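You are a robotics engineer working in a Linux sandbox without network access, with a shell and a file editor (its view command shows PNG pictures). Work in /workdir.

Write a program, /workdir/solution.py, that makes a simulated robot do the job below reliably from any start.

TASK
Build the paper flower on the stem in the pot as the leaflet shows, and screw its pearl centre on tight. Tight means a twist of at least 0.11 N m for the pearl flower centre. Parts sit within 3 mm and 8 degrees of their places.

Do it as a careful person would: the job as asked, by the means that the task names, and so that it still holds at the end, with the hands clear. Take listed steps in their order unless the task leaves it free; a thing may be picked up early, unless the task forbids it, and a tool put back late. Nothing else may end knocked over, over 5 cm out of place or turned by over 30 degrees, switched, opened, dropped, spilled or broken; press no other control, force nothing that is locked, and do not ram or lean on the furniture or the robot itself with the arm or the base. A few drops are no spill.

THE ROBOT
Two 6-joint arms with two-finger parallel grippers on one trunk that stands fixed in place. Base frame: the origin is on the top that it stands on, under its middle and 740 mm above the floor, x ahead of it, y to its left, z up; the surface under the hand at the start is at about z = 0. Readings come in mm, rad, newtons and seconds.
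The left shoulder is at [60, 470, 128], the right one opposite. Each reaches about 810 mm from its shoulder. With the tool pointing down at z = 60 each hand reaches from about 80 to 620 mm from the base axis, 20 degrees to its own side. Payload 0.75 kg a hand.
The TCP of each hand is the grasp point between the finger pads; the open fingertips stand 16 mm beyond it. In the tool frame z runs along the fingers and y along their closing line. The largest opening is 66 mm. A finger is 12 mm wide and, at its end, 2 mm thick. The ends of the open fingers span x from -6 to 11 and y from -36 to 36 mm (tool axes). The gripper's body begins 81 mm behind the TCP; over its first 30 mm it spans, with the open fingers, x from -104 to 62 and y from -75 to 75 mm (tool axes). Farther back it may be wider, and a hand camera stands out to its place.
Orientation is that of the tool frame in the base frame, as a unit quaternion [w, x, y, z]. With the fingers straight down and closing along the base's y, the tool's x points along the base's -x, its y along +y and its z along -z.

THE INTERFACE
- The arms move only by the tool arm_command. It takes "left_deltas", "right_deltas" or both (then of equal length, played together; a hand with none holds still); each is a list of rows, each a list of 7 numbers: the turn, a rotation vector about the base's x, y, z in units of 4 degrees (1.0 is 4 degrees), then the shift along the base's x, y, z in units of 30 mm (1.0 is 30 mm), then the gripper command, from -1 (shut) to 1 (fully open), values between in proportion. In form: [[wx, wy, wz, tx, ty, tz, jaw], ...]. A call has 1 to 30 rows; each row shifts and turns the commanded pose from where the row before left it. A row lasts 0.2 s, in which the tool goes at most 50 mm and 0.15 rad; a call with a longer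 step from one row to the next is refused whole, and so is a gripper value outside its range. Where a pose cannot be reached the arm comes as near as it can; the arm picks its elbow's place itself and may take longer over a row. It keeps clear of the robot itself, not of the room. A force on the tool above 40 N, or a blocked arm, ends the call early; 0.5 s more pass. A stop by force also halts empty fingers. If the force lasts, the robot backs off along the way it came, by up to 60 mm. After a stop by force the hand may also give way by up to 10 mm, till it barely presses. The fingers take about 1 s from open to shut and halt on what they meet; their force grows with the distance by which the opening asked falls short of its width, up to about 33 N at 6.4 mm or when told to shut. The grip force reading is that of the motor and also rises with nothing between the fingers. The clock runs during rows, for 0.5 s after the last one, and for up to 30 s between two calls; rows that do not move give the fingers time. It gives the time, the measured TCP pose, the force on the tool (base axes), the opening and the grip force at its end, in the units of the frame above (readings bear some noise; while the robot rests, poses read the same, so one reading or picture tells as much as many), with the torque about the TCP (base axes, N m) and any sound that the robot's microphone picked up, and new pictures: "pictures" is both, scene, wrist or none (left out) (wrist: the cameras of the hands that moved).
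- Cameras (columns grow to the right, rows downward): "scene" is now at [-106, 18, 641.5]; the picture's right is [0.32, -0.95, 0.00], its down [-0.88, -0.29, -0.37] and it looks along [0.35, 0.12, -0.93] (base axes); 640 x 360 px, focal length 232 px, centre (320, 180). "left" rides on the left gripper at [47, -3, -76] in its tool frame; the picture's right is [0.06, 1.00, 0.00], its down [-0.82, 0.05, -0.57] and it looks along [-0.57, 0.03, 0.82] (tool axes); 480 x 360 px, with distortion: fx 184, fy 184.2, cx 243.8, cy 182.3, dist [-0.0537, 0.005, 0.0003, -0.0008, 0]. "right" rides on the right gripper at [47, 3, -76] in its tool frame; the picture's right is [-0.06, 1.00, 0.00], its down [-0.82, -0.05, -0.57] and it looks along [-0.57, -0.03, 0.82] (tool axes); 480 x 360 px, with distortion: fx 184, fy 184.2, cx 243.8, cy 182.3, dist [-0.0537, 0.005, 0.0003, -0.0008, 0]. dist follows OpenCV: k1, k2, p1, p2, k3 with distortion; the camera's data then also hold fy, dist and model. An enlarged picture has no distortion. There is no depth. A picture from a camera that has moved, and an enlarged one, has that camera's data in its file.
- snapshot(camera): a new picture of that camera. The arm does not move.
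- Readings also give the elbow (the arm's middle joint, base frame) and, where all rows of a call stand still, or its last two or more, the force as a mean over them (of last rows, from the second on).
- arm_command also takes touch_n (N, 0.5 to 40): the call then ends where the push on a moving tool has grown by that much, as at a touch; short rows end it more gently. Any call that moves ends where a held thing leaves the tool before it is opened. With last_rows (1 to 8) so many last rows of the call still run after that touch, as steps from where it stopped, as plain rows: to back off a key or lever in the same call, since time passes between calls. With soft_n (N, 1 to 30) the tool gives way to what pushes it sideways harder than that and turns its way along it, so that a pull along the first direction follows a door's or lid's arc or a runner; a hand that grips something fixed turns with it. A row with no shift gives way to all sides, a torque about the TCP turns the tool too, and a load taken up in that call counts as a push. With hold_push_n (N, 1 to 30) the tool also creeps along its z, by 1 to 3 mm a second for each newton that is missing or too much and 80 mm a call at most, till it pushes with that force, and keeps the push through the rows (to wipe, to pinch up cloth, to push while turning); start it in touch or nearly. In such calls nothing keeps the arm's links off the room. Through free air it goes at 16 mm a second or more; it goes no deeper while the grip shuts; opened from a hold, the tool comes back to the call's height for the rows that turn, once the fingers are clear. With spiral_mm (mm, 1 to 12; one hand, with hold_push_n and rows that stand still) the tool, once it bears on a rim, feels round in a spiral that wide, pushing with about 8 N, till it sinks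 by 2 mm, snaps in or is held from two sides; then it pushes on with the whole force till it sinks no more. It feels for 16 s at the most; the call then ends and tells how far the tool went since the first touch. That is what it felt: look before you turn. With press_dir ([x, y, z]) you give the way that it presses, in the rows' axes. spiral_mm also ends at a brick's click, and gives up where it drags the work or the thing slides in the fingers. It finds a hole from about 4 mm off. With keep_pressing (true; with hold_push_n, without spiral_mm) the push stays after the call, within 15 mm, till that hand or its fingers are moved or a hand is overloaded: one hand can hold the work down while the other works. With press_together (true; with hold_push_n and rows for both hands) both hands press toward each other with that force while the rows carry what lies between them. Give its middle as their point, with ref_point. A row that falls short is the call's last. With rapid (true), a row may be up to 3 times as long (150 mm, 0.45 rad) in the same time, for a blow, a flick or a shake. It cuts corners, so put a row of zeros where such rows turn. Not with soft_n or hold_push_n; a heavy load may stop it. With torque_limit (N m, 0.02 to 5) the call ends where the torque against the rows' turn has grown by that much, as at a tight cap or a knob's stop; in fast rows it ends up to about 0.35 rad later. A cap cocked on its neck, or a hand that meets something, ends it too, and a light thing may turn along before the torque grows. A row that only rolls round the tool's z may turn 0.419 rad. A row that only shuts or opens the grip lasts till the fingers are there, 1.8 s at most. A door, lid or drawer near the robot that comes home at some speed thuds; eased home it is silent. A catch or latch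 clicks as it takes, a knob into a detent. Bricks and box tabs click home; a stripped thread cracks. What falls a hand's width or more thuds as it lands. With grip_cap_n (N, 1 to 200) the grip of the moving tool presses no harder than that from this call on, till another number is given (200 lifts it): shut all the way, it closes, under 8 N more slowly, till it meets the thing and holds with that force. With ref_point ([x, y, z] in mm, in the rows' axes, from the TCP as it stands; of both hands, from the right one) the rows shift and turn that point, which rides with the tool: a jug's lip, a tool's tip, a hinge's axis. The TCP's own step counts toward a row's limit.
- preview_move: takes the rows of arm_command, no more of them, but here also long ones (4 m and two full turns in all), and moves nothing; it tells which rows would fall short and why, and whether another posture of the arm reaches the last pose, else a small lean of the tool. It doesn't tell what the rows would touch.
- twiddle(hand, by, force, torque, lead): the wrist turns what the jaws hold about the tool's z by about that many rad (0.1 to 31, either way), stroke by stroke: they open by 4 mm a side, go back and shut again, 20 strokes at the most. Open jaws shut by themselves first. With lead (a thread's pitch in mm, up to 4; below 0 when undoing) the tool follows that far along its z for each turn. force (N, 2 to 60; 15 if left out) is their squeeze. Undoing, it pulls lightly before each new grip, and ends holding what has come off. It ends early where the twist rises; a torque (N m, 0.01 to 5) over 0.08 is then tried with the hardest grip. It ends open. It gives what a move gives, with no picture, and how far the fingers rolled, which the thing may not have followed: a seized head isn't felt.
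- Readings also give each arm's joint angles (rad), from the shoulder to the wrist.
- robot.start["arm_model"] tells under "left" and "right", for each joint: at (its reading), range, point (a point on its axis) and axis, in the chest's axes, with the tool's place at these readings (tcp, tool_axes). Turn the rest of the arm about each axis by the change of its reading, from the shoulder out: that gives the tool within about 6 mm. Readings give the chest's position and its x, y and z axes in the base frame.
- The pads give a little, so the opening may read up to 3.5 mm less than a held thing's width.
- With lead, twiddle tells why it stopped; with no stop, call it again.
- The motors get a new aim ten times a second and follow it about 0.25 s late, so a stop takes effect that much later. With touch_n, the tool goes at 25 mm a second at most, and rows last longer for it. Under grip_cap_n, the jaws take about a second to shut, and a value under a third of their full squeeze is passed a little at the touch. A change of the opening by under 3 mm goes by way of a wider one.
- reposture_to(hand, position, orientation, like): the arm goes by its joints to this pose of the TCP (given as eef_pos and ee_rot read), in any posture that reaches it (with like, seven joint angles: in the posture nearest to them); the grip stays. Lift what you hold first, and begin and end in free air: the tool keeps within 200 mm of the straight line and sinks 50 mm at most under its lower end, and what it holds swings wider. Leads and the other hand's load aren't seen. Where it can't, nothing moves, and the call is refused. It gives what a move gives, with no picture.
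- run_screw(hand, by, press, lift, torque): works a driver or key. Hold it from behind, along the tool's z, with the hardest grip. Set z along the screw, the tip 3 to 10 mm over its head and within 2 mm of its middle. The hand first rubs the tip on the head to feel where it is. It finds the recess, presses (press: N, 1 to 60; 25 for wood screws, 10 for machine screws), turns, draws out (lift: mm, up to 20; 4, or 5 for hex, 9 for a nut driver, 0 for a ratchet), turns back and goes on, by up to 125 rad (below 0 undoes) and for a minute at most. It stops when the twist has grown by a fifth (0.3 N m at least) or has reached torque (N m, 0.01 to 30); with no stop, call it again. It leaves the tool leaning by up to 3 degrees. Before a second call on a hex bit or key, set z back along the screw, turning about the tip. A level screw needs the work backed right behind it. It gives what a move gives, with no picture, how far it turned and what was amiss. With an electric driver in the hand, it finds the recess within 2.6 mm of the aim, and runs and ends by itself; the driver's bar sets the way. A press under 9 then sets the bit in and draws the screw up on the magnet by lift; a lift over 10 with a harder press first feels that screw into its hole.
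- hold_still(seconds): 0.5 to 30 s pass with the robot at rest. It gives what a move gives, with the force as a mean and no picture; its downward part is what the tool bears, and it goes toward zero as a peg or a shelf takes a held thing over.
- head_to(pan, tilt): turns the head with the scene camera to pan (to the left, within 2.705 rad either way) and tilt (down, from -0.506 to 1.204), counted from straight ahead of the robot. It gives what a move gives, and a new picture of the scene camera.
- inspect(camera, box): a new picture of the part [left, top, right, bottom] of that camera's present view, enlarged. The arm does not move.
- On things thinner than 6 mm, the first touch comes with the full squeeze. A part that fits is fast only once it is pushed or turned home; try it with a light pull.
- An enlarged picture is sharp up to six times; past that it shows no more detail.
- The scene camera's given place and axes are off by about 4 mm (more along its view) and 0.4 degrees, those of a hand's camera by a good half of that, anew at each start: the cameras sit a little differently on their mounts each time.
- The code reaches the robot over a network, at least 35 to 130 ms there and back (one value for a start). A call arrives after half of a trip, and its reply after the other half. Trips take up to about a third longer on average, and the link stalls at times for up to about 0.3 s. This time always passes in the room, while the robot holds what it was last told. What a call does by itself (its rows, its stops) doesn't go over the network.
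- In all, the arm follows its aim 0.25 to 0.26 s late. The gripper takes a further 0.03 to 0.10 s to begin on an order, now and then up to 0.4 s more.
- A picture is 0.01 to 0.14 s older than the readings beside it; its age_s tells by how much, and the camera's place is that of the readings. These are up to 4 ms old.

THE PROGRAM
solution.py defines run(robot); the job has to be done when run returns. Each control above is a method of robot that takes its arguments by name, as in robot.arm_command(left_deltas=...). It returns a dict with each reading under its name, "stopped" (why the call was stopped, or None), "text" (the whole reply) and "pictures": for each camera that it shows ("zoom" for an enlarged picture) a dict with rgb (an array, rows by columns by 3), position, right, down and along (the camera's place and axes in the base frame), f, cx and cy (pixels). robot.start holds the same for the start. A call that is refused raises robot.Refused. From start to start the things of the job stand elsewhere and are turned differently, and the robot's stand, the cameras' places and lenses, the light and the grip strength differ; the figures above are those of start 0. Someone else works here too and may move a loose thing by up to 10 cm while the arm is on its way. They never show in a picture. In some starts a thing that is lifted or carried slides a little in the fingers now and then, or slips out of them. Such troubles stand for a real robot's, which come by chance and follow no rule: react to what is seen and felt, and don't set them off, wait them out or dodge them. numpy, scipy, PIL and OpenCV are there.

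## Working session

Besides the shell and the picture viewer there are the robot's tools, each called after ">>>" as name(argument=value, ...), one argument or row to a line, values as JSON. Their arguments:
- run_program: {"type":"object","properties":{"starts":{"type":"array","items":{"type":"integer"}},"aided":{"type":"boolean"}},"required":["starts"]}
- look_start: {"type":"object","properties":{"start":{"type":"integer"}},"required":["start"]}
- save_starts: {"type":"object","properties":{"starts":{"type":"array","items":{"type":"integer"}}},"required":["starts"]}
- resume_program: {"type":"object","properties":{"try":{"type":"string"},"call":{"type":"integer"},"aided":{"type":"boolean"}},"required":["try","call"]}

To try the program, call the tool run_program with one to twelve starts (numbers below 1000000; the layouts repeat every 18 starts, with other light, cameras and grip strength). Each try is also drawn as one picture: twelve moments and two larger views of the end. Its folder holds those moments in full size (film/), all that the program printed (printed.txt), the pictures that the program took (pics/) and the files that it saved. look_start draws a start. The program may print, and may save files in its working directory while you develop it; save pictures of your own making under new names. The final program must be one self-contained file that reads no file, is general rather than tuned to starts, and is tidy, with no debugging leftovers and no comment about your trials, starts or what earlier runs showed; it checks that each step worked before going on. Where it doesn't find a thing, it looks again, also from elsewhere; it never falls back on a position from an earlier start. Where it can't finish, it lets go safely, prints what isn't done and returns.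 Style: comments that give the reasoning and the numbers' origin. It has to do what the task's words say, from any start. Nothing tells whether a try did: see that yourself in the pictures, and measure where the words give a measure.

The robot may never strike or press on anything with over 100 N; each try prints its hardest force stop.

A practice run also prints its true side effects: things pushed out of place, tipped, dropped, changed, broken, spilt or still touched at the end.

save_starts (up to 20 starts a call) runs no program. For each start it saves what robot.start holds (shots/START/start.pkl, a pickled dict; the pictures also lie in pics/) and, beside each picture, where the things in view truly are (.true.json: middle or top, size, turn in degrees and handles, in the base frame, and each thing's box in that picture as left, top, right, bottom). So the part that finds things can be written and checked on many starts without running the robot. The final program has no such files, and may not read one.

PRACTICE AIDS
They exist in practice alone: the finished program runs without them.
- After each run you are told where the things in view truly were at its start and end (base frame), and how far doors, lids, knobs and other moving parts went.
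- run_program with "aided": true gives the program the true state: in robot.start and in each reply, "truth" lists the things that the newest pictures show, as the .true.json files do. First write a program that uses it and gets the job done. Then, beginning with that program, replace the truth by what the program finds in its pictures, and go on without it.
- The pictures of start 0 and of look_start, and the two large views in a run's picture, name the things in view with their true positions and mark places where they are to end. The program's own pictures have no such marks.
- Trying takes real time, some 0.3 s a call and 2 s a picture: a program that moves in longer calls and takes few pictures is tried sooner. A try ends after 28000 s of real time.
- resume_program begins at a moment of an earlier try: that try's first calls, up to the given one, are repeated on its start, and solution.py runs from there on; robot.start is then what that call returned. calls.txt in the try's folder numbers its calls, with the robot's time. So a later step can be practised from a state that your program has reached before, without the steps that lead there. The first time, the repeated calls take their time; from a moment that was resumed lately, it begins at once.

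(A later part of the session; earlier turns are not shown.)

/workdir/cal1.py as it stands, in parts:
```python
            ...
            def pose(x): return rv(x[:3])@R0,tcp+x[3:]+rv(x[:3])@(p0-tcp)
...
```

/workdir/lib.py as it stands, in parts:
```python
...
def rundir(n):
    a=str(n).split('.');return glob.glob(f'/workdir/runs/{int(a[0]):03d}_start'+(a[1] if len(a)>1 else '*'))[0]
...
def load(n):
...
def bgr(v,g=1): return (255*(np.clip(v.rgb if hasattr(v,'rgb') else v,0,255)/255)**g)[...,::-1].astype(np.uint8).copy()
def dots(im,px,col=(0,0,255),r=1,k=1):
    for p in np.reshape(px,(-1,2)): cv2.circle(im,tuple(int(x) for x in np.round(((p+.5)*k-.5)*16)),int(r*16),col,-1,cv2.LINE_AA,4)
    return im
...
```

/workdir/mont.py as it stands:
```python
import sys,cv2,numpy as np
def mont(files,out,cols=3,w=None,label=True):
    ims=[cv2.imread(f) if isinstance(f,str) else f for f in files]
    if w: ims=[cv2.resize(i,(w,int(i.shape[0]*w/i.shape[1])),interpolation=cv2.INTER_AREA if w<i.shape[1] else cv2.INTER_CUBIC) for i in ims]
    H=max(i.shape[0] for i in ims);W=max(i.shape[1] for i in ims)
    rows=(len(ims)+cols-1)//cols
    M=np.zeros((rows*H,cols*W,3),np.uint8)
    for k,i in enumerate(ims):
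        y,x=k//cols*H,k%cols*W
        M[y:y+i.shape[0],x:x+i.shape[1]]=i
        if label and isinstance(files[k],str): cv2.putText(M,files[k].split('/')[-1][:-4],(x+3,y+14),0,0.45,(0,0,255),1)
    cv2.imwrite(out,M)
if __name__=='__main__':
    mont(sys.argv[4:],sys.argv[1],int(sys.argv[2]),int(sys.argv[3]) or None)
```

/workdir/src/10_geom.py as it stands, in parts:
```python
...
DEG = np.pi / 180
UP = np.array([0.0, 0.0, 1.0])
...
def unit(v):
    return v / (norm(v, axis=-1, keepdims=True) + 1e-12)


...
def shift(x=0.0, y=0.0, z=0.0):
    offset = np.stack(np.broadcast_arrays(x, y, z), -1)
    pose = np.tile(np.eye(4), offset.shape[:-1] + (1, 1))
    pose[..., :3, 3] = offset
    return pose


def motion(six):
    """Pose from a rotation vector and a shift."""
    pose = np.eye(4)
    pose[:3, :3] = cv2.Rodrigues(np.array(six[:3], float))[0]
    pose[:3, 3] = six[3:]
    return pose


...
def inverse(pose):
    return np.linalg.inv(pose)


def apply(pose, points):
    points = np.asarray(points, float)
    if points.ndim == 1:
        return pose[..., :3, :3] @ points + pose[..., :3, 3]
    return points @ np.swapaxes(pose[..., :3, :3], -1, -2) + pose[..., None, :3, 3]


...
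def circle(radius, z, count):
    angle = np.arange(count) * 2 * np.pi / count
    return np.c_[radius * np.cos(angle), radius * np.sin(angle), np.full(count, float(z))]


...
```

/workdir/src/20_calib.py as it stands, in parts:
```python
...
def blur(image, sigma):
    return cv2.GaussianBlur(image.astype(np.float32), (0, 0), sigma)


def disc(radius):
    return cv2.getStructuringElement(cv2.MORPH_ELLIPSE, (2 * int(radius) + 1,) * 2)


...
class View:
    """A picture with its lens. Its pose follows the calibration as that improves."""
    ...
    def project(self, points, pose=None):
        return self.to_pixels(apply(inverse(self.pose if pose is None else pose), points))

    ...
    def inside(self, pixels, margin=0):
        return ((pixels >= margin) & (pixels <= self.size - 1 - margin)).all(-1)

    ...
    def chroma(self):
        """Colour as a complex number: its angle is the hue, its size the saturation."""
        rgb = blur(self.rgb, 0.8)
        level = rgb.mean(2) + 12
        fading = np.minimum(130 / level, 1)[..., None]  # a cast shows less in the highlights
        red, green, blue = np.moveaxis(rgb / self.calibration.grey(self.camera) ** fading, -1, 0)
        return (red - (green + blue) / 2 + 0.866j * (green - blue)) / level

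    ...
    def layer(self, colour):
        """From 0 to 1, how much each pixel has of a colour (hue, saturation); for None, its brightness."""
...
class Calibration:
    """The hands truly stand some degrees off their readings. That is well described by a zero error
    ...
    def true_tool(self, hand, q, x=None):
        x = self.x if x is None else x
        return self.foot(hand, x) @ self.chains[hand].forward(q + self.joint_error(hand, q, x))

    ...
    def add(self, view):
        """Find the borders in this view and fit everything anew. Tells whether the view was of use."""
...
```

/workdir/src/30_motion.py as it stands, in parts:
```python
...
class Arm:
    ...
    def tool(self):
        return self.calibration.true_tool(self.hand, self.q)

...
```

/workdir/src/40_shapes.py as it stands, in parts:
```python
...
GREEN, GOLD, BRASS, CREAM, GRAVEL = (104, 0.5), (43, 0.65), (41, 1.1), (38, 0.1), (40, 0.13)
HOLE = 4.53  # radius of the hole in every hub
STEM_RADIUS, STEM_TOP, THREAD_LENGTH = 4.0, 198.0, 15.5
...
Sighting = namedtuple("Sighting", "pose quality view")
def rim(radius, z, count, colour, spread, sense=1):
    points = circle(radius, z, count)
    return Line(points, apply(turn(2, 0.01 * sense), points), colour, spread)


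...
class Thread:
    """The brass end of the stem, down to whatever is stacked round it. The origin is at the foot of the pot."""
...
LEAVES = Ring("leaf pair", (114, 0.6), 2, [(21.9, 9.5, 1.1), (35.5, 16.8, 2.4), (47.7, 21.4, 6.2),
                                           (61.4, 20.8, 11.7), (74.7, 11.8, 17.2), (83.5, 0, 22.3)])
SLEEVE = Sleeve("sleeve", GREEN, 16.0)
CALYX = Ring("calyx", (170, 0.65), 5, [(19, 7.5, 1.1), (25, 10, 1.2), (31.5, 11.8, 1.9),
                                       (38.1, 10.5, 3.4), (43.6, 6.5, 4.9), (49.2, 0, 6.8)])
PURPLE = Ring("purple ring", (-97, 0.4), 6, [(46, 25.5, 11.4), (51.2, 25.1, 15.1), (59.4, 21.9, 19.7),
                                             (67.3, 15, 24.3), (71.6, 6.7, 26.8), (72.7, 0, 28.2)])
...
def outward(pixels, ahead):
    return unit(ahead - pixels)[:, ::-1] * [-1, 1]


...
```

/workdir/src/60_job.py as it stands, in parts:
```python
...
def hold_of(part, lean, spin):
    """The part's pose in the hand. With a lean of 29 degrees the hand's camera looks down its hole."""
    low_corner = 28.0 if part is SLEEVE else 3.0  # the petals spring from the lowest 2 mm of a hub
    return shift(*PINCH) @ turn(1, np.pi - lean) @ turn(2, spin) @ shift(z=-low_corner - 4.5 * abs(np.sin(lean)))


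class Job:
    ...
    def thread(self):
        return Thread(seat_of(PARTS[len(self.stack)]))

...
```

```bash
cd /workdir && cat lib.py; cat runs/012_start1/trace.txt | sed -n '1,200p' | cut -c1-190; ls runs/012_start1/pics | tr '\n' ' '
```

```text
import pickle,glob,sys,json,time,os
for _f in sorted(glob.glob('/workdir/src/*.py')): exec(compile(open(_f).read(),_f,'exec'))
from mont import mont
np.set_printoptions(precision=2,suppress=True,linewidth=170)
def rundir(n):
    a=str(n).split('.');return glob.glob(f'/workdir/runs/{int(a[0]):03d}_start'+(a[1] if len(a)>1 else '*'))[0]
class Pic(dict):
    def __missing__(s,k):
        if k=='rgb': return cv2.imread(s['file'])[...,::-1].copy()
        raise KeyError(k)
def load(n):
    d=rundir(n);f=open(d+'/log.pkl','rb');L=[]
    while True:
        try:L.append(pickle.load(f))
        except Exception:break
    for c in('scene','left','right','zoom'):
        fs=sorted(glob.glob(d+f'/pics/*_{c}.png'),key=lambda x:int(os.path.basename(x).split('_')[0]));rs=[(kw,r) for _,kw,r in L if c in r['pictures']]
        if len(fs)!=len(rs): fs=fs[-len(rs):] if len(fs)>len(rs) else [None]*(len(rs)-len(fs))+fs
        for f,(kw,r) in zip(fs,rs): r['pictures'][c]=Pic(r['pictures'][c],file=f,camera=kw['camera'] if c=='zoom' else c)
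    return L
def truth(L):
    T={}
    for x in L:
        for t in x[2].get('truth',[]):T.setdefault(t['name'],t)
    return T
def calib(n,step=1,force=False):
    L=load(n);cal=Calibration(L[0][2]);fn=f'/workdir/dev/cal_{n}.pkl'
    if os.path.exists(fn) and not force: cal.x,cal.boards,cal.covariance=pickle.load(open(fn,'rb'));return cal
    v=View([r for k,_,r in L if k=='head_to'][0]['pictures']['scene'],'scene',cal);cal.find_boards(v);cal.add(v)
    for h in HANDS:
        for r in [r for k,kw,r in L[1:] if h in r['pictures']][::step]: cal.add(View(r['pictures'][h],h,cal))
    pickle.dump((cal.x,cal.boards,cal.covariance),open(fn,'wb'));return cal
def views(L,cal,kind='zoom'): return [View(r['pictures'][kind],r['pictures'][kind]['camera'],cal) for k,kw,r in L if kind in r['pictures']]
def bgr(v,g=1): return (255*(np.clip(v.rgb if hasattr(v,'rgb') else v,0,255)/255)**g)[...,::-1].astype(np.uint8).copy()
def dots(im,px,col=(0,0,255),r=1,k=1):
    for p in np.reshape(px,(-1,2)): cv2.circle(im,tuple(int(x) for x in np.round(((p+.5)*k-.5)*16)),int(r*16),col,-1,cv2.LINE_AA,4)
    return im
def filepic(f): return Pic(json.load(open(f[:-4]+'.json')),file=f)
def loadrun(n):
    L=load(n);cal=Calibration(L[0][2]);cal.x,cal.boards,cal.covariance,index=pickle.load(open(rundir(n)+'/cal.pkl','rb'))[:4]
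    for cam in ('scene','left','right'):
        for v in views(L,cal,cam)[:10]:
            px=v.project(apply(np.array(cal.board_poses()),np.r_[circle(60,0,40),circle(110,0,80)]));c=sample(blur(v.rgb,1.5),px[v.inside(px,3)]);c=c[c.max(1)>0.5*np.percentile(v.rgb,70)]
            cal.greys[cam]+=list(c/c.mean(1,keepdims=True))
    return L,cal,index
NAMES=dict(zip(['green paper leaf pair','green stem sleeve','teal paper calyx','large purple petal ring','pink petal ring','small white petal ring','yellow stamen ring','pearl flower centre'],PARTS))
def show(v,p,pose,g=.8,col=(0,0,255),im=None):
    return dots(bgr(v,g) if im is None else im,v.project(apply(pose,np.concatenate([l.points for l in p.lines(apply(inverse(pose),v.eye))]))),col,r=1.2)
[6 0s]   fit 1 left Fingers q1.00 [301.  111.2 260.7] ax[8.1 1.9] tilt 171.6 yaw 129.5 o001
[26 0s]   fit 1 right Fingers q1.00 [ 316.7 -152.6  276.4] ax[14.6 21.6] tilt 152.9 yaw 108.5 o002
[51 0s]   rec scene pot q0.77 [236.9 -17.    0.4] ax[0.2 0.1] tilt 0.2 yaw -6.5 o003
[52 0s]   rec scene leaf pair q0.89 [ 450.8 -240.9    5.7] ax[-0.5 -0.4] tilt 0.7 yaw 111.6 o004
[53 0s]   rec scene sleeve q0.97 [470.3   8.5   3.8] ax[-1.6 -0. ] tilt 1.6 yaw -16.1 o005
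[54 0s]   rec scene calyx q0.98 [ 298.3 -333.4    5.4] ax[0.1 0.4] tilt 0.4 yaw 10.7 o006
[55 0s]   rec scene purple ring q0.93 [497.2 316.8  -0.6] ax[-0.8 -0.7] tilt 1.0 yaw 32.3 o007
[56 0s]   rec scene pink ring q0.97 [262.7 135.7   6.4] ax[-0.3 -0.8] tilt 0.9 yaw 5.8 o008
[57 0s]   rec scene white ring q1.00 [ 139.1 -232.    -0.1] ax[0.2 0.2] tilt 0.3 yaw 10.1 o009
[58 0s]   rec scene stamen ring q0.98 [414.7 -50.6   1.1] ax[ 1.3 -0.4] tilt 1.3 yaw 7.1 o010
[59 0s]   rec scene pearl q0.61 [106.3 -97.4   1.1] ax[-2.5  2.9] tilt 3.9 yaw 13.5 o011
[59 0s] STATE 0 call 59
[60 0s]   rec scene pot q0.79 [236.9 -17.    0.4] ax[0.2 0.1] tilt 0.2 yaw -6.6 o012
[61 0s]   rec scene leaf pair q0.89 [ 450.9 -240.9    5.6] ax[-0.6 -0.4] tilt 0.7 yaw 111.6 o013
[61 0s] choose_grip leaf pair right [ 0.5  0.  20.4] lean 24.0 side 0.0 spin 48.0
[62 0s]   rec scene Thread q0.93 [238.  -16.8  -0. ] ax[-0. -0.] tilt 0.0 yaw -0.0 o014
[64 0s]   rec right Thread q1.00 [238.1 -16.3   0. ] ax[0. 0.] tilt 0.0 yaw -0.0 o015
[66 0s]   rec right Thread q1.00 [238.3 -16.7   0. ] ax[0. 0.] tilt 0.0 yaw -0.0 o016
[66 0s]   fit 2 right Thread q1.00 [238.2 -16.4   0.3] ax[0. 0.] tilt 0.0 yaw -0.0 o017
[66 0s] measure_stem (array([238. , -16.8,  -0. ]), array([238.2, -16.4,   0.3]))
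[68 0s]   rec right leaf pair q0.96 [ 451.1 -240.8    4.5] ax[-2.4  0.7] tilt 2.5 yaw 111.3 o018
[68 0s]   fit 2 right leaf pair q0.93 [ 450.8 -240.7    4.6] ax[-0.9 -0. ] tilt 0.9 yaw 111.4 o019
[69 102s] glide right to [ 454.5 -232.9   45.1] miss [ 0.2  0.3 -0.3] F[2.5, 1.4, 4.7]
[70 0s]   rec right leaf pair q0.67 [ 450.9 -240.3    6.1] ax[-0.   0.4] tilt 0.4 yaw 111.6 o020
[70 0s]   fit 3 right leaf pair q0.84 [ 451.  -240.4    5.3] ax[-0.6  0.2] tilt 0.6 yaw 111.4 o021
[71 104s] glide right to [ 454.8 -232.5   23.7] miss [-0.5 -0.2 -0.2] F[2.9, 1.8, 3.7]
[71 104s] settle miss [-0.4 -0.1 -0.2]
[72 105s] set_opening 0 -> 22.4 32.0N
[73 107s] glide right to [ 452.7 -232.9   82.4] miss [-1.7 -1.3 -0.7] F[-1.1, -0.7, -5.6]
[73 107s] pick [ 0.4  0.  20.1] lean 23.6 side -0.1 spin 47.9
[75 0s]   rec right leaf pair q0.46 [ 218.2 -168.2  221.8] ax[-1.1  4.1] tilt 4.2 yaw 0.8 o022
[75 0s] sight_held [ 2.  -0.4 22.1] lean 27.6 side 2.0 spin 48.5
[76 0s]   rec scene Thread q0.93 [238.  -16.8  -0. ] ax[-0. -0.] tilt 0.0 yaw -0.0 o023
[77 113s] glide right to [245.9 -25.6 237. ] miss [-1.9 -1.8  0.2] F[-5.5, -11.3, -5.9]
[78 0s]   rec right leaf pair q0.56 [236.5 -18.4 219.2] ax[0.4 1.8] tilt 1.8 yaw -0.0 o024
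[78 0s] sight_held [ 2.  -0.3 21.4] lean 28.9 side 3.6 spin 48.5
[79 115s] glide right to [245.6 -26.  221. ] miss [0.4 1.2 1.5] F[7.6, 10.9, 3.3]
[85 120s] settle miss [ -0.2   0.4 204. ]
[87 121s] sink 11 at [  0.8   2.  196.5] F[0.7, -1.0, 5.9]
[89 124s] glide right to [245.6 -26.  131. ] miss [-2.6  3.4  3.6] F[0.5, 3.3, 6.8]
[91 126s] set_opening 36.0 -> 36.3 0.0N
[92 129s] glide right to [245.6 -26.  241. ] miss [ 1.4 -1.5 -3.3] F[-7.0, -8.6, -6.4]
[94 0s]   rec scene leaf pair q0.79 [238.5 -17.2  68.9] ax[0.3 0.2] tilt 0.3 yaw 176.8 o025
[94 0s] STATE 1 call 94
[95 0s]   rec scene pot q0.58 [236.9 -16.4   0.3] ax[0.2 0.1] tilt 0.2 yaw -4.9 o026
[96 0s]   rec scene sleeve q0.96 [473.9   8.4  -0.2] ax[-1.4  0. ] tilt 1.4 yaw -45.4 o027
[96 0s] choose_grip sleeve left [-9.6  0.  43.3] lean 24.0 side 0.0 spin -150.0
[97 0s]   rec scene Thread q0.93 [238.  -16.3  -0. ] ax[-0. -0.] tilt 0.0 yaw -0.0 o028
[99 0s]   rec left Thread q1.00 [238.5 -15.6   0. ] ax[ 0. -0.] tilt 0.0 yaw 0.0 o029
[101 0s]   rec left Thread q1.00 [238.6 -15.3   0. ] ax[ 0. -0.] tilt 0.0 yaw 0.0 o030
[101 0s]   fit 2 left Thread q1.00 [238.7 -15.6  -0.6] ax[ 0. -0.] tilt 0.0 yaw -0.0 o031
[101 0s] measure_stem (array([238. , -16.3,  -0. ]), array([238.7, -15.6,  -0.6]))
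[104 0s]   rec left sleeve q1.00 [473.9   8.4  -2.4] ax[-0.9  1.6] tilt 1.9 yaw -47.9 o032
[104 0s]   fit 2 left sleeve q0.97 [474.4   9.6   2.4] ax[-1.7 -0. ] tilt 1.7 yaw -30.6 o033
[105 156s] glide left to [468.8  17.2  67.7] miss [ 0.   1.2 -0.7] F[2.7, -1.4, 3.4]
[106 0s]   rec left sleeve q0.98 [474.    9.5  -1.8] ax[-1.2  0.3] tilt 1.2 yaw -32.6 o034
[106 0s]   fit 3 left sleeve q0.97 [474.3   9.7   1. ] ax[-1.6 -0. ] tilt 1.6 yaw -49.5 o035
[107 158s] glide left to [471.5  18.3  44.4] miss [0.5 0.6 0.2] F[-10.8, 8.6, -0.2]
[107 158s] settle miss [0.6 0.6 0.3]
[108 159s] set_opening 0 -> 18.5 31.9N
[109 161s] glide left to [472.8  18.9 104.7] miss [ 0.2 -0.2  1. ] F[1.2, 0.6, -5.4]
[109 161s] pick [-9.5  0.  43.6] lean 24.3 side -0.1 spin -150.3
[112 0s]   rec left sleeve q0.90 [224.3  71.9 219.4] ax[ 5.6 -1.3] tilt 5.7 yaw -1.5 o036
[112 0s] sight_held [-14.    0.8  44. ] lean 29.5 side -1.3 spin -152.4
[113 0s]   rec scene Thread q1.00 [238.  -16.4  -0. ] ax[-0.  0.] tilt 0.0 yaw -0.0 o037
[114 173s] glide left to [230.2 -11.5 262.6] miss [-1.4  0.4 -1. ] F[-1.4, 11.2, -5.4]
[115 0s]   rec left sleeve q0.76 [236.8 -14.3 216.7] ax[ 0.8 -1.7] tilt 1.9 yaw -3.7 o038
[115 0s] sight_held [-14.5   0.1  43.4] lean 30.7 side -0.1 spin -156.0
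[116 174s] glide left to [229.9 -11.7 247.1] miss [-0.7  0.6  0.1] F[2.8, -11.0, 2.7]
[120 178s] settle miss [ -0.3   0.  203.4]
[122 179s] sink 11 at [ -0.   -0.8 198.3] F[-2.4, 11.4, 1.7]
[124 184s] glide left to [229.9 -11.7 132.1] miss [ 2.9 -1.8 26.6] F[-1.7, 1.0, 24.7]
[126 185s] set_opening 32.0 -> 32.3 0.1N
[127 188s] glide left to [229.9 -11.7 267.1] miss [ -4.3   1.1 -21.2] F[-2.6, 10.9, -5.9]
[128 194s] STATE 2 call 128
[129 0s]   rec scene pot q0.54 [236.6 -16.8   0.3] ax[0.2 0.1] tilt 0.2 yaw -6.8 o039
[134 0s]   rec scene pot q0.55 [236.6 -16.7   0.3] ax[0.3 0.1] tilt 0.3 yaw -6.7 o040
[137 0s]   rec right pot q0.50 [237.9 -17.8   0.1] ax[-0.   0.1] tilt 0.1 yaw -10.4 o041
[141 0s]   rec right pot q0.56 [237.4 -17.4  -0. ] ax[0.1 0. ] tilt 0.1 yaw -10.1 o042
[142 0s]   rec scene calyx q0.99 [ 298.1 -333.1    5.8] ax[0.1 0.2] tilt 0.3 yaw 10.8 o043
[142 0s] choose_grip calyx right [ 0.5  0.  20.4] lean 24.0 side 0.0 spin 102.0
[143 0s]   rec scene Thread q0.93 [237.8 -16.6  -0. ] ax[-0. -0.] tilt 0.0 yaw -0.0 o044
[143 0s] measure_stem (array([238. , -16.8,  -0. ]), array([238.2, -16.4,   0.3]))
[145 0s]   rec right calyx q0.98 [ 299.3 -332.4    6.6] ax[-1.8  1.2] tilt 2.2 yaw 10.8 o045
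[145 0s]   fit 2 right calyx q0.98 [ 299.  -332.2    6.5] ax[-0.3  0.3] tilt 0.4 yaw 10.8 o046
[146 218s] glide right to [ 298.7 -340.9   47. ] miss [ 0.4 -0.2 -0.3] F[1.6, -0.8, 5.8]
[147 0s]   rec right calyx q0.94 [ 299.9 -332.     6.3] ax[-2.3  0.6] tilt 2.4 yaw 10.8 o047
[147 0s]   fit 3 right calyx q0.96 [ 299.4 -332.     6.3] ax[-0.4  0.3] tilt 0.6 yaw 10.9 o048
[148 220s] glide right to [ 299.1 -340.7   24.8] miss [ 0.7 -0.3 -0.7] F[3.0, -0.7, 5.1]
[148 220s] settle miss [ 0.7 -0.3 -0.8]
[149 222s] set_opening 0 -> 22.7 31.6N
[150 223s] glide right to [ 299.4 -341.2   83.5] miss [-0.1 -0.8 -0.5] F[0.7, 0.1, -6.7]
[150 223s] pick [ 1.2  0.  19.8] lean 23.8 side -0.1 spin 102.2
[153 0s]   rec right calyx q0.67 [ 223.9 -135.1  222.6] ax[-1.4  1.9] tilt 2.3 yaw -57.6 o049
[153 0s] sight_held [ 2.6  0.4 19.9] lean 23.3 side -2.5 spin 102.1
[154 0s]   rec scene Thread q0.93 [237.8 -16.6  -0. ] ax[-0. -0.] tilt 0.0 yaw -0.0 o050
[155 235s] glide right to [228.5 -20.1 235.5] miss [-2.3 -1.1 -0.2] F[-1.9, -10.8, -5.8]
[156 0s]   rec right calyx q0.76 [235.5 -17.4 218.1] ax[0.2 0. ] tilt 0.2 yaw -56.7 o051
[156 0s] sight_held [ 2.5  0.5 19.7] lean 23.1 side -2.4 spin 102.2
[157 237s] glide right to [228.7 -19.9 220.4] miss [-0.3  0.9  0. ] F[-0.9, 2.9, 4.3]
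[165 243s] settle miss [ -0.5   0.4 203. ]
[167 244s] sink 11 at [  0.2   1.5 196.7] F[-0.8, -4.4, 5.8]
[169 247s] glide right to [228.7 -19.9 147.4] miss [0.3 0.8 1.3] F[0.7, 1.2, 5.2]
[171 250s] set_opening 36.0 -> 35.0 0.0N
[172 252s] glide right to [228.7 -19.9 240.4] miss [-0.9  0.5 -1.6] F[-3.2, -11.0, -6.1]
[174 0s]   rec scene calyx q0.81 [237.7 -16.3 127.8] ax[-0.   0.2] tilt 0.2 yaw 12.9 o052
[174 0s] STATE 3 call 174
[175 0s]   rec scene calyx q0.81 [237.7 -16.3 127.8] ax[-0.   0.2] tilt 0.2 yaw 12.9 o053
[176 0s]   rec scene purple ring q0.94 [496.1 316.3   0.5] ax[-0.4 -0.7] tilt 0.8 yaw 32.6 o054
[176 0s] choose_grip purple ring left [ 0.5  0.  20.4] lean 24.0 side 0.0 spin 24.0
[177 0s]   rec scene Thread q0.93 [237.9 -16.7  -0. ] ax[-0. -0.] tilt 0.0 yaw -0.0 o055
[177 0s] measure_stem (array([238. , -16.3,  -0. ]), array([238.7, -15.6,  -0.6]))
[179 0s]   rec left purple ring q0.87 [491.1 313.4   5. ] ax[2.2 0.7] tilt 2.3 yaw 32.2 o056
[179 0s]   fit 2 left purple ring q0.89 [491.5 313.6   5.1] ax[ 0.1 -0.2] tilt 0.2 yaw 32.3 o057
[180 264s] glide left to [500.2 314.8  45.5] miss [-0.9 -1.5 -1.5] F[1.5, -0.2, 3.3]
[181 0s]   rec left purple ring q0.96 [490.7 313.8   5.2] ax[1.6 0.4] tilt 1.6 yaw 31.6 o058
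[181 0s]   fit 3 left purple ring q0.88 [491.  313.9   5. ] ax[ 0.1 -0.2] tilt 0.2 yaw 32.4 o059
[182 266s] glide left to [499.7 315.1  23.4] miss [ 0.9 -0.7  1.1] F[1.5, -1.3, 5.5]
[183 267s] settle miss [ 0.4 -0.3  1.2]
[184 269s] set_opening 0 -> 22.7 31.7N
[185 270s] glide left to [500.  315.4  85. ] miss [ 1.4 -0.2 -0.1] F[0.1, 1.0, -4.8]
[185 270s] pick [ 0.4 -0.  21.7] lean 24.0 side 0.1 spin 24.3
[187 0s]   rec left purple ring q0.28 [224.1 130.3 218.9] ax[2.3 2.5] tilt 3.4 yaw 86.9 o060
[187 0s] SETBACK the purple ring has shifted in the fingers
000_left.json 000_left.png 000_right.json 000_right.png 000_scene.json 000_scene.png 004_scene.json 004_scene.png 005_zoom.json 005_zoom.png 008_zoom.json 008_zoom.png 009_left.json 009_left.png 011_left.json 011_left.png 014_left.json 014_left.png 016_left.json 016_left.png 019_left.json 019_left.png 021_left.json 021_left.png 023_left.json 023_left.png 026_left.json 026_left.png 028_left.json 028_left.png 032_zoom.json 032_zoom.png 033_right.json 033_right.png 036_right.json 036_right.png 038_right.json 038_right.png 041_right.json 041_right.png 043_right.json 043_right.png 046_right.json 046_right.png 048_right.json 048_right.png 051_right.json 051_right.png 054_right.json 054_right.png 057_zoom.json 057_zoom.png 058_zoom.json 058_zoom.png 059_zoom.json 059_zoom.png 060_zoom.json 060_zoom.png 061_zoom.json 061_zoom.png 062_zoom.json 062_zoom.png 063_zoom.json 063_zoom.png 064_zoom.json 064_zoom.png 065_zoom.json 065_zoom.png 066_zoom.json 066_zoom.png 067_zoom.json 067_zoom.png 069_zoom.json 069_zoom.png 070_zoom.json 070_zoom.png 071_zoom.json 071_zoom.png 072_zoom.json 072_zoom.png 073_zoom.json 073_zoom.png 074_zoom.json 074_zoom.png 077_zoom.json 077_zoom.png 080_zoom.json 080_zoom.png 083_zoom.json 083_zoom.png 085_zoom.json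 085_zoom.png 091_zoom.json 091_zoom.png 092_zoom.json 092_zoom.png 095_zoom.json 095_zoom.png 104_zoom.json 104_zoom.png 106_zoom.json 106_zoom.png 108_zoom.json 108_zoom.png 113_zoom.json 113_zoom.png 114_zoom.json 114_zoom.png 116_zoom.json 116_zoom.png 117_zoom.json 117_zoom.png 120_zoom.json 120_zoom.png 122_zoom.json 122_zoom.png 126_zoom.json 126_zoom.png 128_zoom.json 128_zoom.png 136_zoom.json 136_zoom.png 137_zoom.json 137_zoom.png 139_zoom.json 139_zoom.png 146_zoom.json 146_zoom.png 148_zoom.json 148_zoom.png 150_zoom.json 150_zoom.png 155_zoom.json 155_zoom.png 156_zoom.json 156_zoom.png 157_zoom.json 157_zoom.png 158_zoom.json 158_zoom.png 159_zoom.json 159_zoom.png 160_zoom.json 160_zoom.png 163_right.json 163_right.png 164_zoom.json 164_zoom.png 167_right.json 167_right.png 168_zoom.json 168_zoom.png 169_zoom.json 169_zoom.png 170_zoom.json 170_zoom.png 173_zoom.json 173_zoom.png 175_zoom.json 175_zoom.png 182_zoom.json 182_zoom.png 183_zoom.json 183_zoom.png 186_zoom.json 186_zoom.png 196_zoom.json 196_zoom.png 198_zoom.json 198_zoom.png 200_zoom.json 200_zoom.png 205_zoom.json 205_zoom.png 206_zoom.json 206_zoom.png 207_zoom.json 207_zoom.png 208_zoom.json 208_zoom.png 210_zoom.json 210_zoom.png 213_zoom.json 213_zoom.png 219_zoom.json 219_zoom.png 
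```

```bash
cd /workdir && cat mont.py; cat > /tmp/a.py <<'E'
from lib import *
d=rundir('12.1')
ims=[cv2.imread(d+f'/o{i:03d}.jpg') for i in (22,24,36,38,49,51,60)]+[cv2.imread(d+f'/pics/{i:03d}_zoom.png') for i in (104,106,146,148,196)]
print([i.shape for i in ims])
rows=[np.hstack([cv2.resize(i,(480,360),interpolation=cv2.INTER_AREA) for i in ims[k:k+4]]) for k in (0,4,8)]
cv2.imwrite('/tmp/m.png',np.vstack(rows))
E
./py /tmp/a.py
```

```text
import sys,cv2,numpy as np
def mont(files,out,cols=3,w=None,label=True):
    ims=[cv2.imread(f) if isinstance(f,str) else f for f in files]
    if w: ims=[cv2.resize(i,(w,int(i.shape[0]*w/i.shape[1])),interpolation=cv2.INTER_AREA if w<i.shape[1] else cv2.INTER_CUBIC) for i in ims]
    H=max(i.shape[0] for i in ims);W=max(i.shape[1] for i in ims)
    rows=(len(ims)+cols-1)//cols
    M=np.zeros((rows*H,cols*W,3),np.uint8)
    for k,i in enumerate(ims):
        y,x=k//cols*H,k%cols*W
        M[y:y+i.shape[0],x:x+i.shape[1]]=i
        if label and isinstance(files[k],str): cv2.putText(M,files[k].split('/')[-1][:-4],(x+3,y+14),0,0.45,(0,0,255),1)
    cv2.imwrite(out,M)
if __name__=='__main__':
    mont(sys.argv[4:],sys.argv[1],int(sys.argv[2]),int(sys.argv[3]) or None)
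[(358, 480, 3), (358, 480, 3), (358, 480, 3), (358, 480, 3), (358, 480, 3), (358, 480, 3), (358, 480, 3), (358, 480, 3), (358, 480, 3), (358, 480, 3), (358, 480, 3), (358, 480, 3)]
```

View /tmp/m.png

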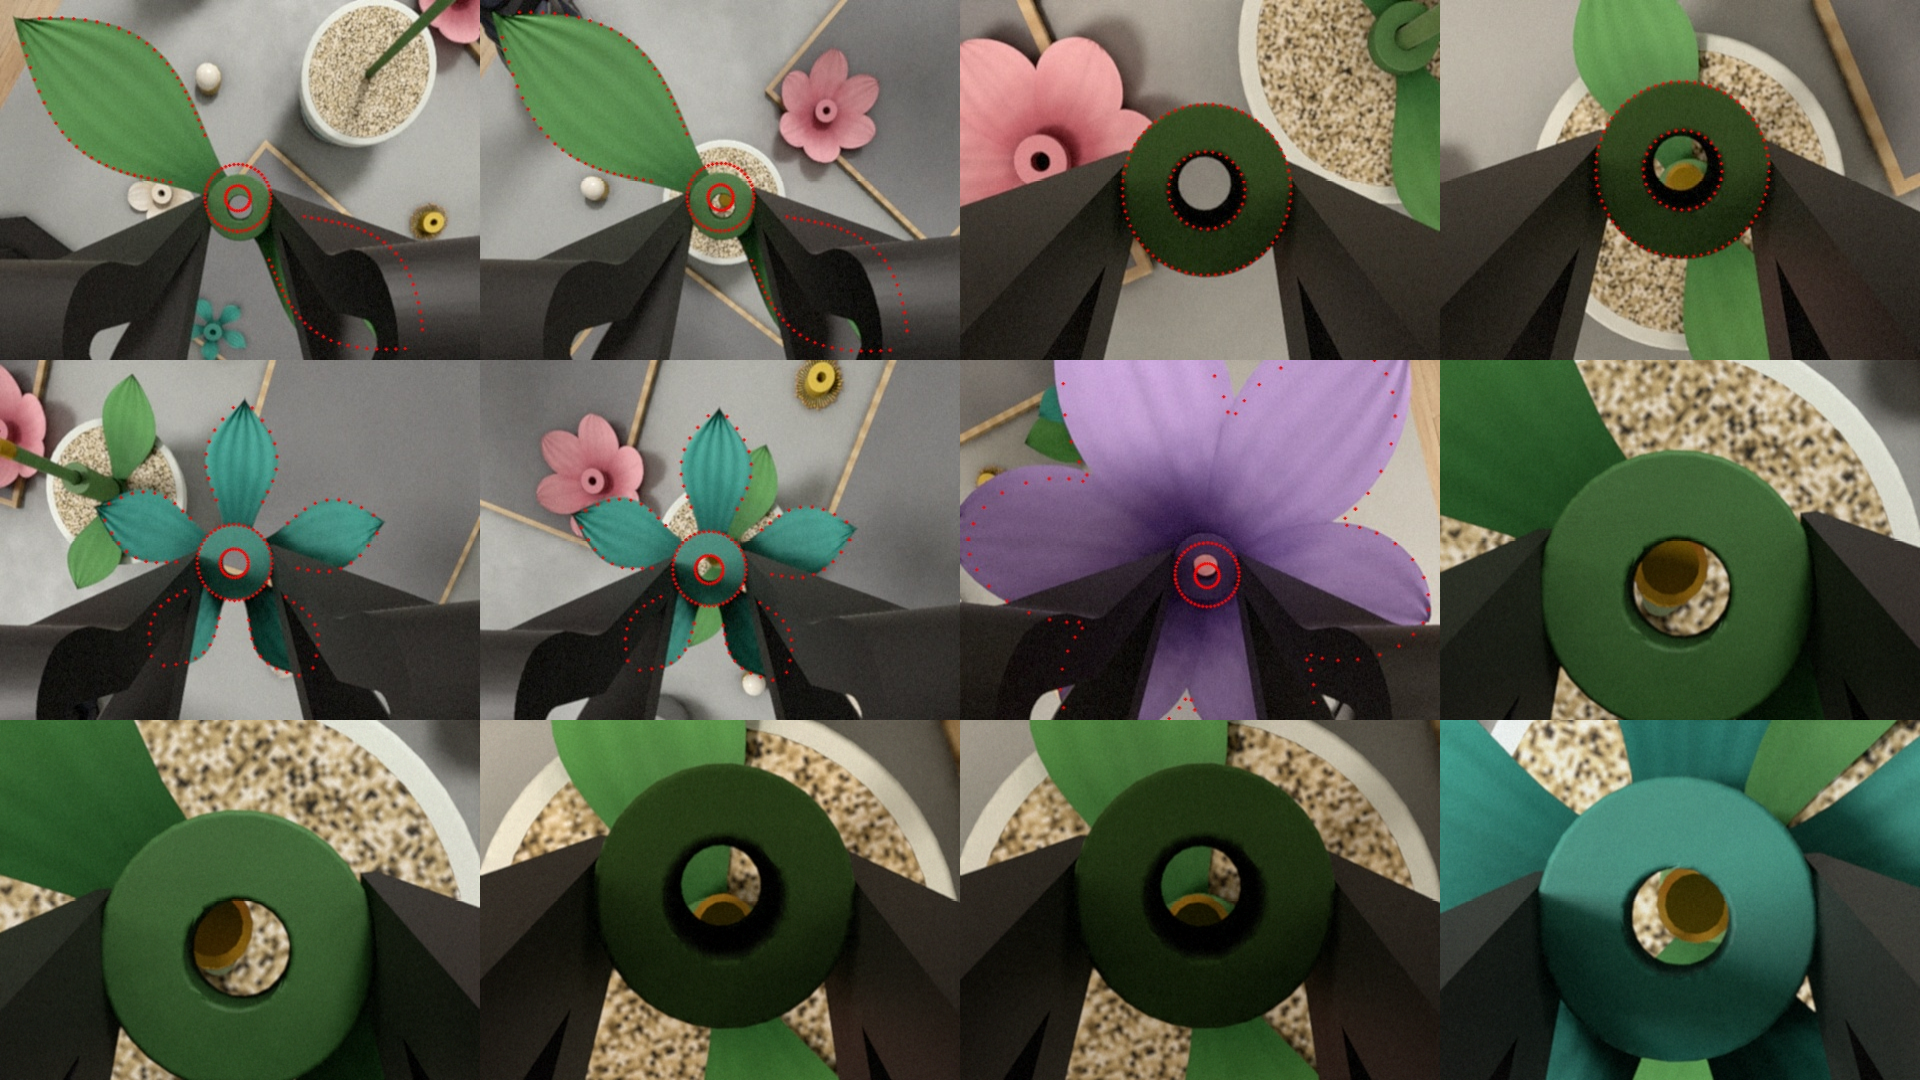

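```bash
cd /workdir && cat > src/45_held.py <<'E'


# ------------------------------------------------------------------------------------------------
# A held part, seen down its hole by the hand's own camera
# ------------------------------------------------------------------------------------------------

def window(view, *outlines, margin=0):
    """1 for the pixels inside all of these convex outlines, and margin pixels beyond."""
    mask = np.ones(view.rgb.shape[:2], np.uint8)
    for points in outlines:
        hull = cv2.convexHull(np.round(view.project(points) * 16).astype(np.int32))
        mask &= cv2.fillConvexPoly(np.zeros_like(mask), hull, 1, shift=4)
    return (cv2.dilate if margin > 0 else cv2.erode)(mask, disc(abs(margin))).astype(np.float32)


def slide(view, field, stencil, centre, reach):
    """Slide a stencil, drawn for a thing at centre, up to reach (mm) across the view: best score and centre."""
    scale = view.scale(centre)
    slack = int(reach * scale)
    padded = cv2.copyMakeBorder(field, *[slack] * 4, cv2.BORDER_CONSTANT)
    _, score, _, best = cv2.minMaxLoc(cv2.matchTemplate(padded, stencil, cv2.TM_CCORR))
    return score, centre + view.pose[:3, :2] @ (np.array(best) - slack) / scale


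def edge_field(view):
    """Anything may lie behind a held part, so an edge may have either sign. Squaring the gradient,
    as a complex number, keeps its line and drops its sign. Its size levels off at 1."""
    down, right = np.gradient(blur(np.log(view.rgb + 25), 2.0), axis=(0, 1))
    squared = ((right + 1j * down) ** 2).sum(-1)
    squared /= abs(squared) + 0.012 ** 2
    return np.dstack([squared.real, squared.imag]).astype(np.float32)


def slide_circles(view, field, pose, radii, reach):
    """Find circles that lie round the pose's origin: the share of them that shows, and their centre."""
    stencil = np.zeros_like(field)
    for radius in radii:
        pixels, ahead = (view.project(apply(pose, points)) for points in rim(radius, 0, int(30 * radius), None, 0)[:2])
        normals = (outward(pixels, ahead) @ [1, 1j]) ** 2
        shown = view.inside(pixels)
        np.add.at(stencil, tuple(np.round(pixels[shown]).astype(int).T[::-1]), np.c_[normals.real, normals.imag][shown])
    return slide(view, field, stencil / (30 * sum(radii)), pose[:3, 3], reach)


def sight_hub(view, part, pose):
    """The upper face tells by its size how far off the part is; the hole's lower edge tells its axis."""
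    field, face = edge_field(view), pose @ shift(z=part.height)
    for steps, reach in ((np.arange(-4, 10, 1.0), 8), (np.arange(-0.6, 0.7, 0.3), 0.5)):
        ray = unit(face[:3, 3] - view.eye)
        fits = [slide_circles(view, field, shift(*ray * step) @ face, [part.radius, HOLE], reach) for step in steps]
        upper, face[:3, 3] = max(fits, key=lambda fit: fit[0])
    field *= window(view, apply(face, circle(HOLE + 0.3, 0, 48)))[..., None]
    lower, bottom = slide_circles(view, field, face @ shift(z=-part.height), [HOLE], 1 + part.height / 6)
    tipping = motion([*np.cross(face[:3, 2], unit(face[:3, 3] - bottom)) @ face[:3, :3], 0, 0, 0])
    return Sighting(face @ tipping @ shift(z=-part.height), min(upper, lower), view)


def sight_tip(view, part, pose, thread, foot):
    """Where the stem's foot is, by the brass that shows through the hole. None if too little does."""
    hole = window(view, *(apply(pose, circle(HOLE, z, 48)) for z in (0, part.height)), margin=-2)
    brass = (view.layer(BRASS) - 0.5) * hole
    score, tip = slide(view, brass, window(view, foot + thread.corners), foot + UP * STEM_TOP, 9)
    return tip - UP * STEM_TOP if score > 1.5 * view.scale(tip) ** 2 else None  # 3 square millimetres
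E
cat >> lib.py <<'E'
def loadstate(n):
    L=load(n);cal=Calibration(L[0][2]);d=pickle.load(open(sorted(glob.glob(rundir(n)+'/state_*.pkl'))[0],'rb'))
    cal.x,cal.boards,cal.greys,cal.fingertips=d['x'],d['boards'],d['greys'],d['tips'];return L,cal
def hs(h): return f"{h[:3,3]} lean {np.arctan2(h[0,2],-h[2,2])/DEG:.1f} side {h[1,2]/DEG:.1f} spin {np.arctan2(h[1,0],h[1,1])/DEG:.1f}"
E
grep -n "pick \|sight_held\|sink\|choose" runs/012_start2/trace.txt | cut -c1-150
cat > /tmp/a.py <<'E'
from lib import *
ims=[]
for run,items in (('12.1',[(LEAVES,[75,78,86,88]),(SLEEVE,[112,115,121,123]),(CALYX,[153,156,166,168]),(PURPLE,[187])]),):
    L,cal=loadstate(run)
    for part,ks in items:
        for k in ks:
            p=L[k][2]['pictures']['zoom'];v=View(p,p['camera'],cal);tool=cal.true_tool(v.camera,v.q)
            t=time.time();s=sight_hub(v,part,tool@hold_of(part,24*DEG,0));foot=sight_tip(v,part,s.pose,Thread(),np.array([238.4,-16,0]))
            print(k,part.name,f'q{s.quality:.2f}',hs(inverse(tool)@s.pose),foot,f'{time.time()-t:.2f}')
            im=bgr(v,.7);dots(im,v.project(apply(s.pose,np.r_[circle(part.radius,part.height,40),circle(HOLE,part.height,20)])));dots(im,v.project(apply(s.pose,circle(HOLE,0,20))),(255,255,0))
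            if foot is not None: dots(im,v.project(foot+circle(3.8,196.4,16)),(255,0,0))
            ims.append(im)
mont(ims,'/tmp/m.png',5,384)
E
./py /tmp/a.py
```

```text
15:[63 0s] choose_grip leaf pair right [ 0.5  0.  20.4] lean 24.0 side 0.0 spin -30.0
30:[76 117s] pick [ 0.4  0.  19.9] lean 23.8 side -0.2 spin -30.0
32:[79 0s] sight_held [-0.2  0.9 17.7] lean 25.0 side -1.6 spin -30.6
36:[82 0s] sight_held [ 2.4  1.9 20.6] lean 27.9 side -5.8 spin -31.4
39:[85 130s] sink 11 at [  0.5   1.2 194.6] F[-6.3, -7.6, -2.4]
47:[94 0s] choose_grip sleeve left [-9.6  0.  43.3] lean 24.0 side 0.0 spin 168.0
62:[106 162s] pick [-10.1  -0.1  44.3] lean 23.7 side 0.2 spin 167.9
64:[108 0s] sight_held [-12.7  -1.   45.6] lean 25.7 side 0.5 spin 166.0
68:[111 0s] sight_held [-14.8  -0.8  45.1] lean 28.8 side 0.3 spin 164.4
71:[116 171s] sink 11 at [  0.8  -1.5 200. ] F[-4.5, 6.3, 3.5]
78:[124 0s] choose_grip calyx right [ 0.5  0.  20.4] lean 24.0 side 0.0 spin -42.0
90:[133 198s] pick [ 0.1  0.  19.8] lean 23.8 side -0.2 spin -42.3
92:[135 0s] sight_held [ 1.3  1.  18.1] lean 25.1 side -1.4 spin -41.0
96:[138 0s] sight_held [ 0.9  0.7 19.4] lean 24.1 side 0.0 spin -41.1
99:[143 210s] sink 11 at [  0.5   2.9 196.9] F[-2.5, -2.4, 3.2]
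75 leaf pair q0.86 [-3.17 -0.62 25.14] lean 26.0 side 0.1 spin 0.0 None 0.22
78 leaf pair q0.77 [-2.23 -0.18 24.12] lean 26.0 side 0.1 spin 0.0 [238.48 -15.32  -0.06] 0.23
86 leaf pair q0.85 [-1.28 -0.56 21.26] lean 25.8 side 0.6 spin 0.0 [238.25 -16.65   0.03] 0.30
88 leaf pair q0.83 [-1.47 -0.48 21.83] lean 25.4 side 0.1 spin 0.0 [238.3  -16.81   0.05] 0.30
112 sleeve q0.92 [-10.27  -0.11  46.92] lean 24.7 side 0.2 spin 0.0 None 0.27
115 sleeve q0.91 [-10.    -0.17  46.7 ] lean 24.5 side 0.4 spin 0.0 [238.12 -15.65   0.04] 0.27
121 sleeve q0.91 [-9.71  0.03 45.72] lean 24.6 side -0.0 spin -0.0 [238.29 -15.96   0.01] 0.30
123 sleeve q0.91 [-9.95 -0.04 45.94] lean 24.8 side 0.3 spin 0.0 None 0.30
153 calyx q0.73 [-1.76 -0.45 24.89] lean 25.9 side -1.7 spin -0.0 None 0.21
156 calyx q0.69 [-0.5  -0.76 23.28] lean 24.0 side -0.0 spin -0.0 [239.47 -16.55  -0.24] 0.21
166 calyx q0.89 [ 0.64 -0.52 20.46] lean 24.0 side 0.5 spin -0.0 [238.71 -16.32  -0.07] 0.29
168 calyx q0.90 [ 0.41 -0.54 20.69] lean 24.4 side 0.5 spin 0.0 [238.58 -15.94  -0.04] 0.31
187 purple ring q0.81 [-0.95  0.44 23.35] lean 23.9 side -2.0 spin 0.0 None 0.20
```

View /tmp/m.png

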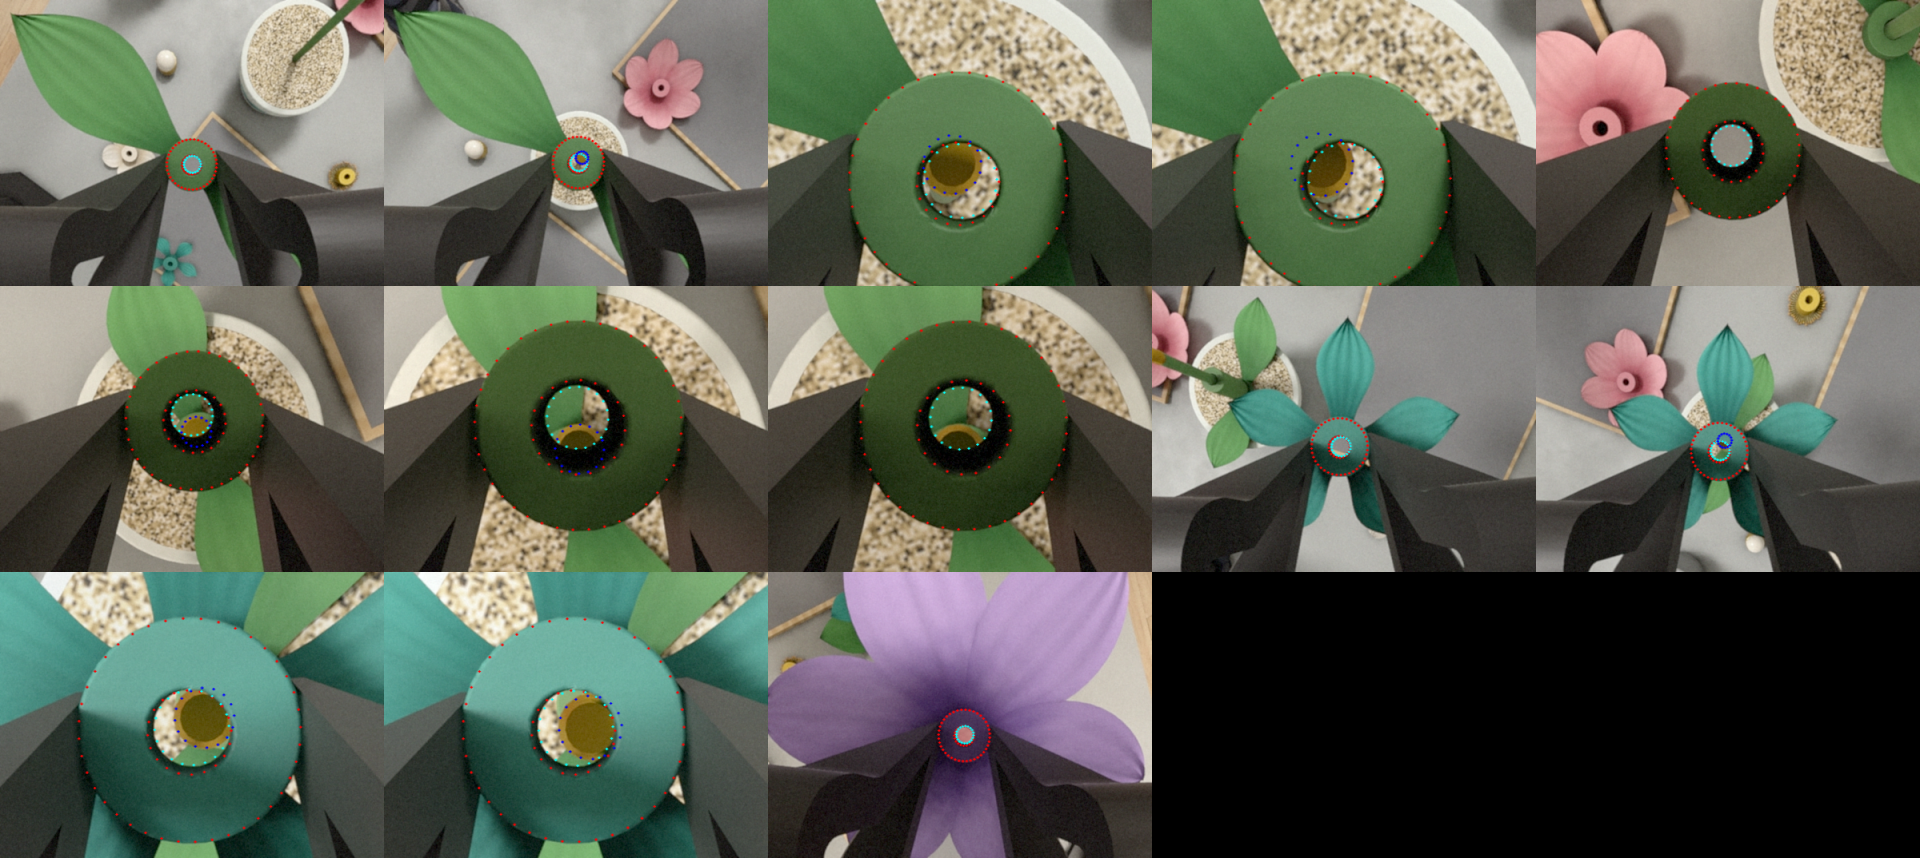

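```bash
cd /workdir && cat > /tmp/a.py <<'E'
from lib import *
ims=[];i2=[];i3=[]
for run,items in (('12.1',[(LEAVES,[86]),(SLEEVE,[123,125]),(CALYX,[168])]),('12.2',[(LEAVES,[84,86]),(SLEEVE,[115]),(CALYX,[142,144])])):
    L,cal=loadstate(run)
    for part,ks in items:
        for k in ks:
            p=L[k][2]['pictures']['zoom'];v=View(p,p['camera'],cal)
            c=(slice(60,320),slice(110,370))
            ims.append(bgr(v,.7)[c]);i2.append(cv2.cvtColor((v.layer(BRASS)*255).astype(np.uint8),8)[c]);i3.append(cv2.cvtColor((v.layer((45,.9))*255).astype(np.uint8),8)[c])
            m=v.layer((45,.9))>.6
            if m.any():print(run,k,np.percentile(np.angle(v.chroma[m])/DEG,[10,50,90]),np.percentile(abs(v.chroma[m]),[10,50,90]))
mont(ims+i2+i3,'/tmp/m.png',len(ims),200)
E
./py /tmp/a.py
```

```text
12.1 86 [40.88 43.46 46.08] [0.95 1.04 1.12]
12.1 123 [41.75 43.61 49.88] [0.8  0.94 1.03]
12.1 168 [41.6  45.86 47.84] [0.93 1.09 1.14]
12.2 84 [42.02 44.47 46.45] [0.91 1.09 1.14]
12.2 86 [39.78 42.87 48.53] [0.83 0.99 1.1 ]
12.2 115 [41.47 44.76 54.26] [0.81 0.87 1.03]
12.2 142 [42.73 51.4  54.94] [0.91 1.05 1.12]
12.2 144 [42.1  48.13 50.81] [0.91 1.09 1.14]
```

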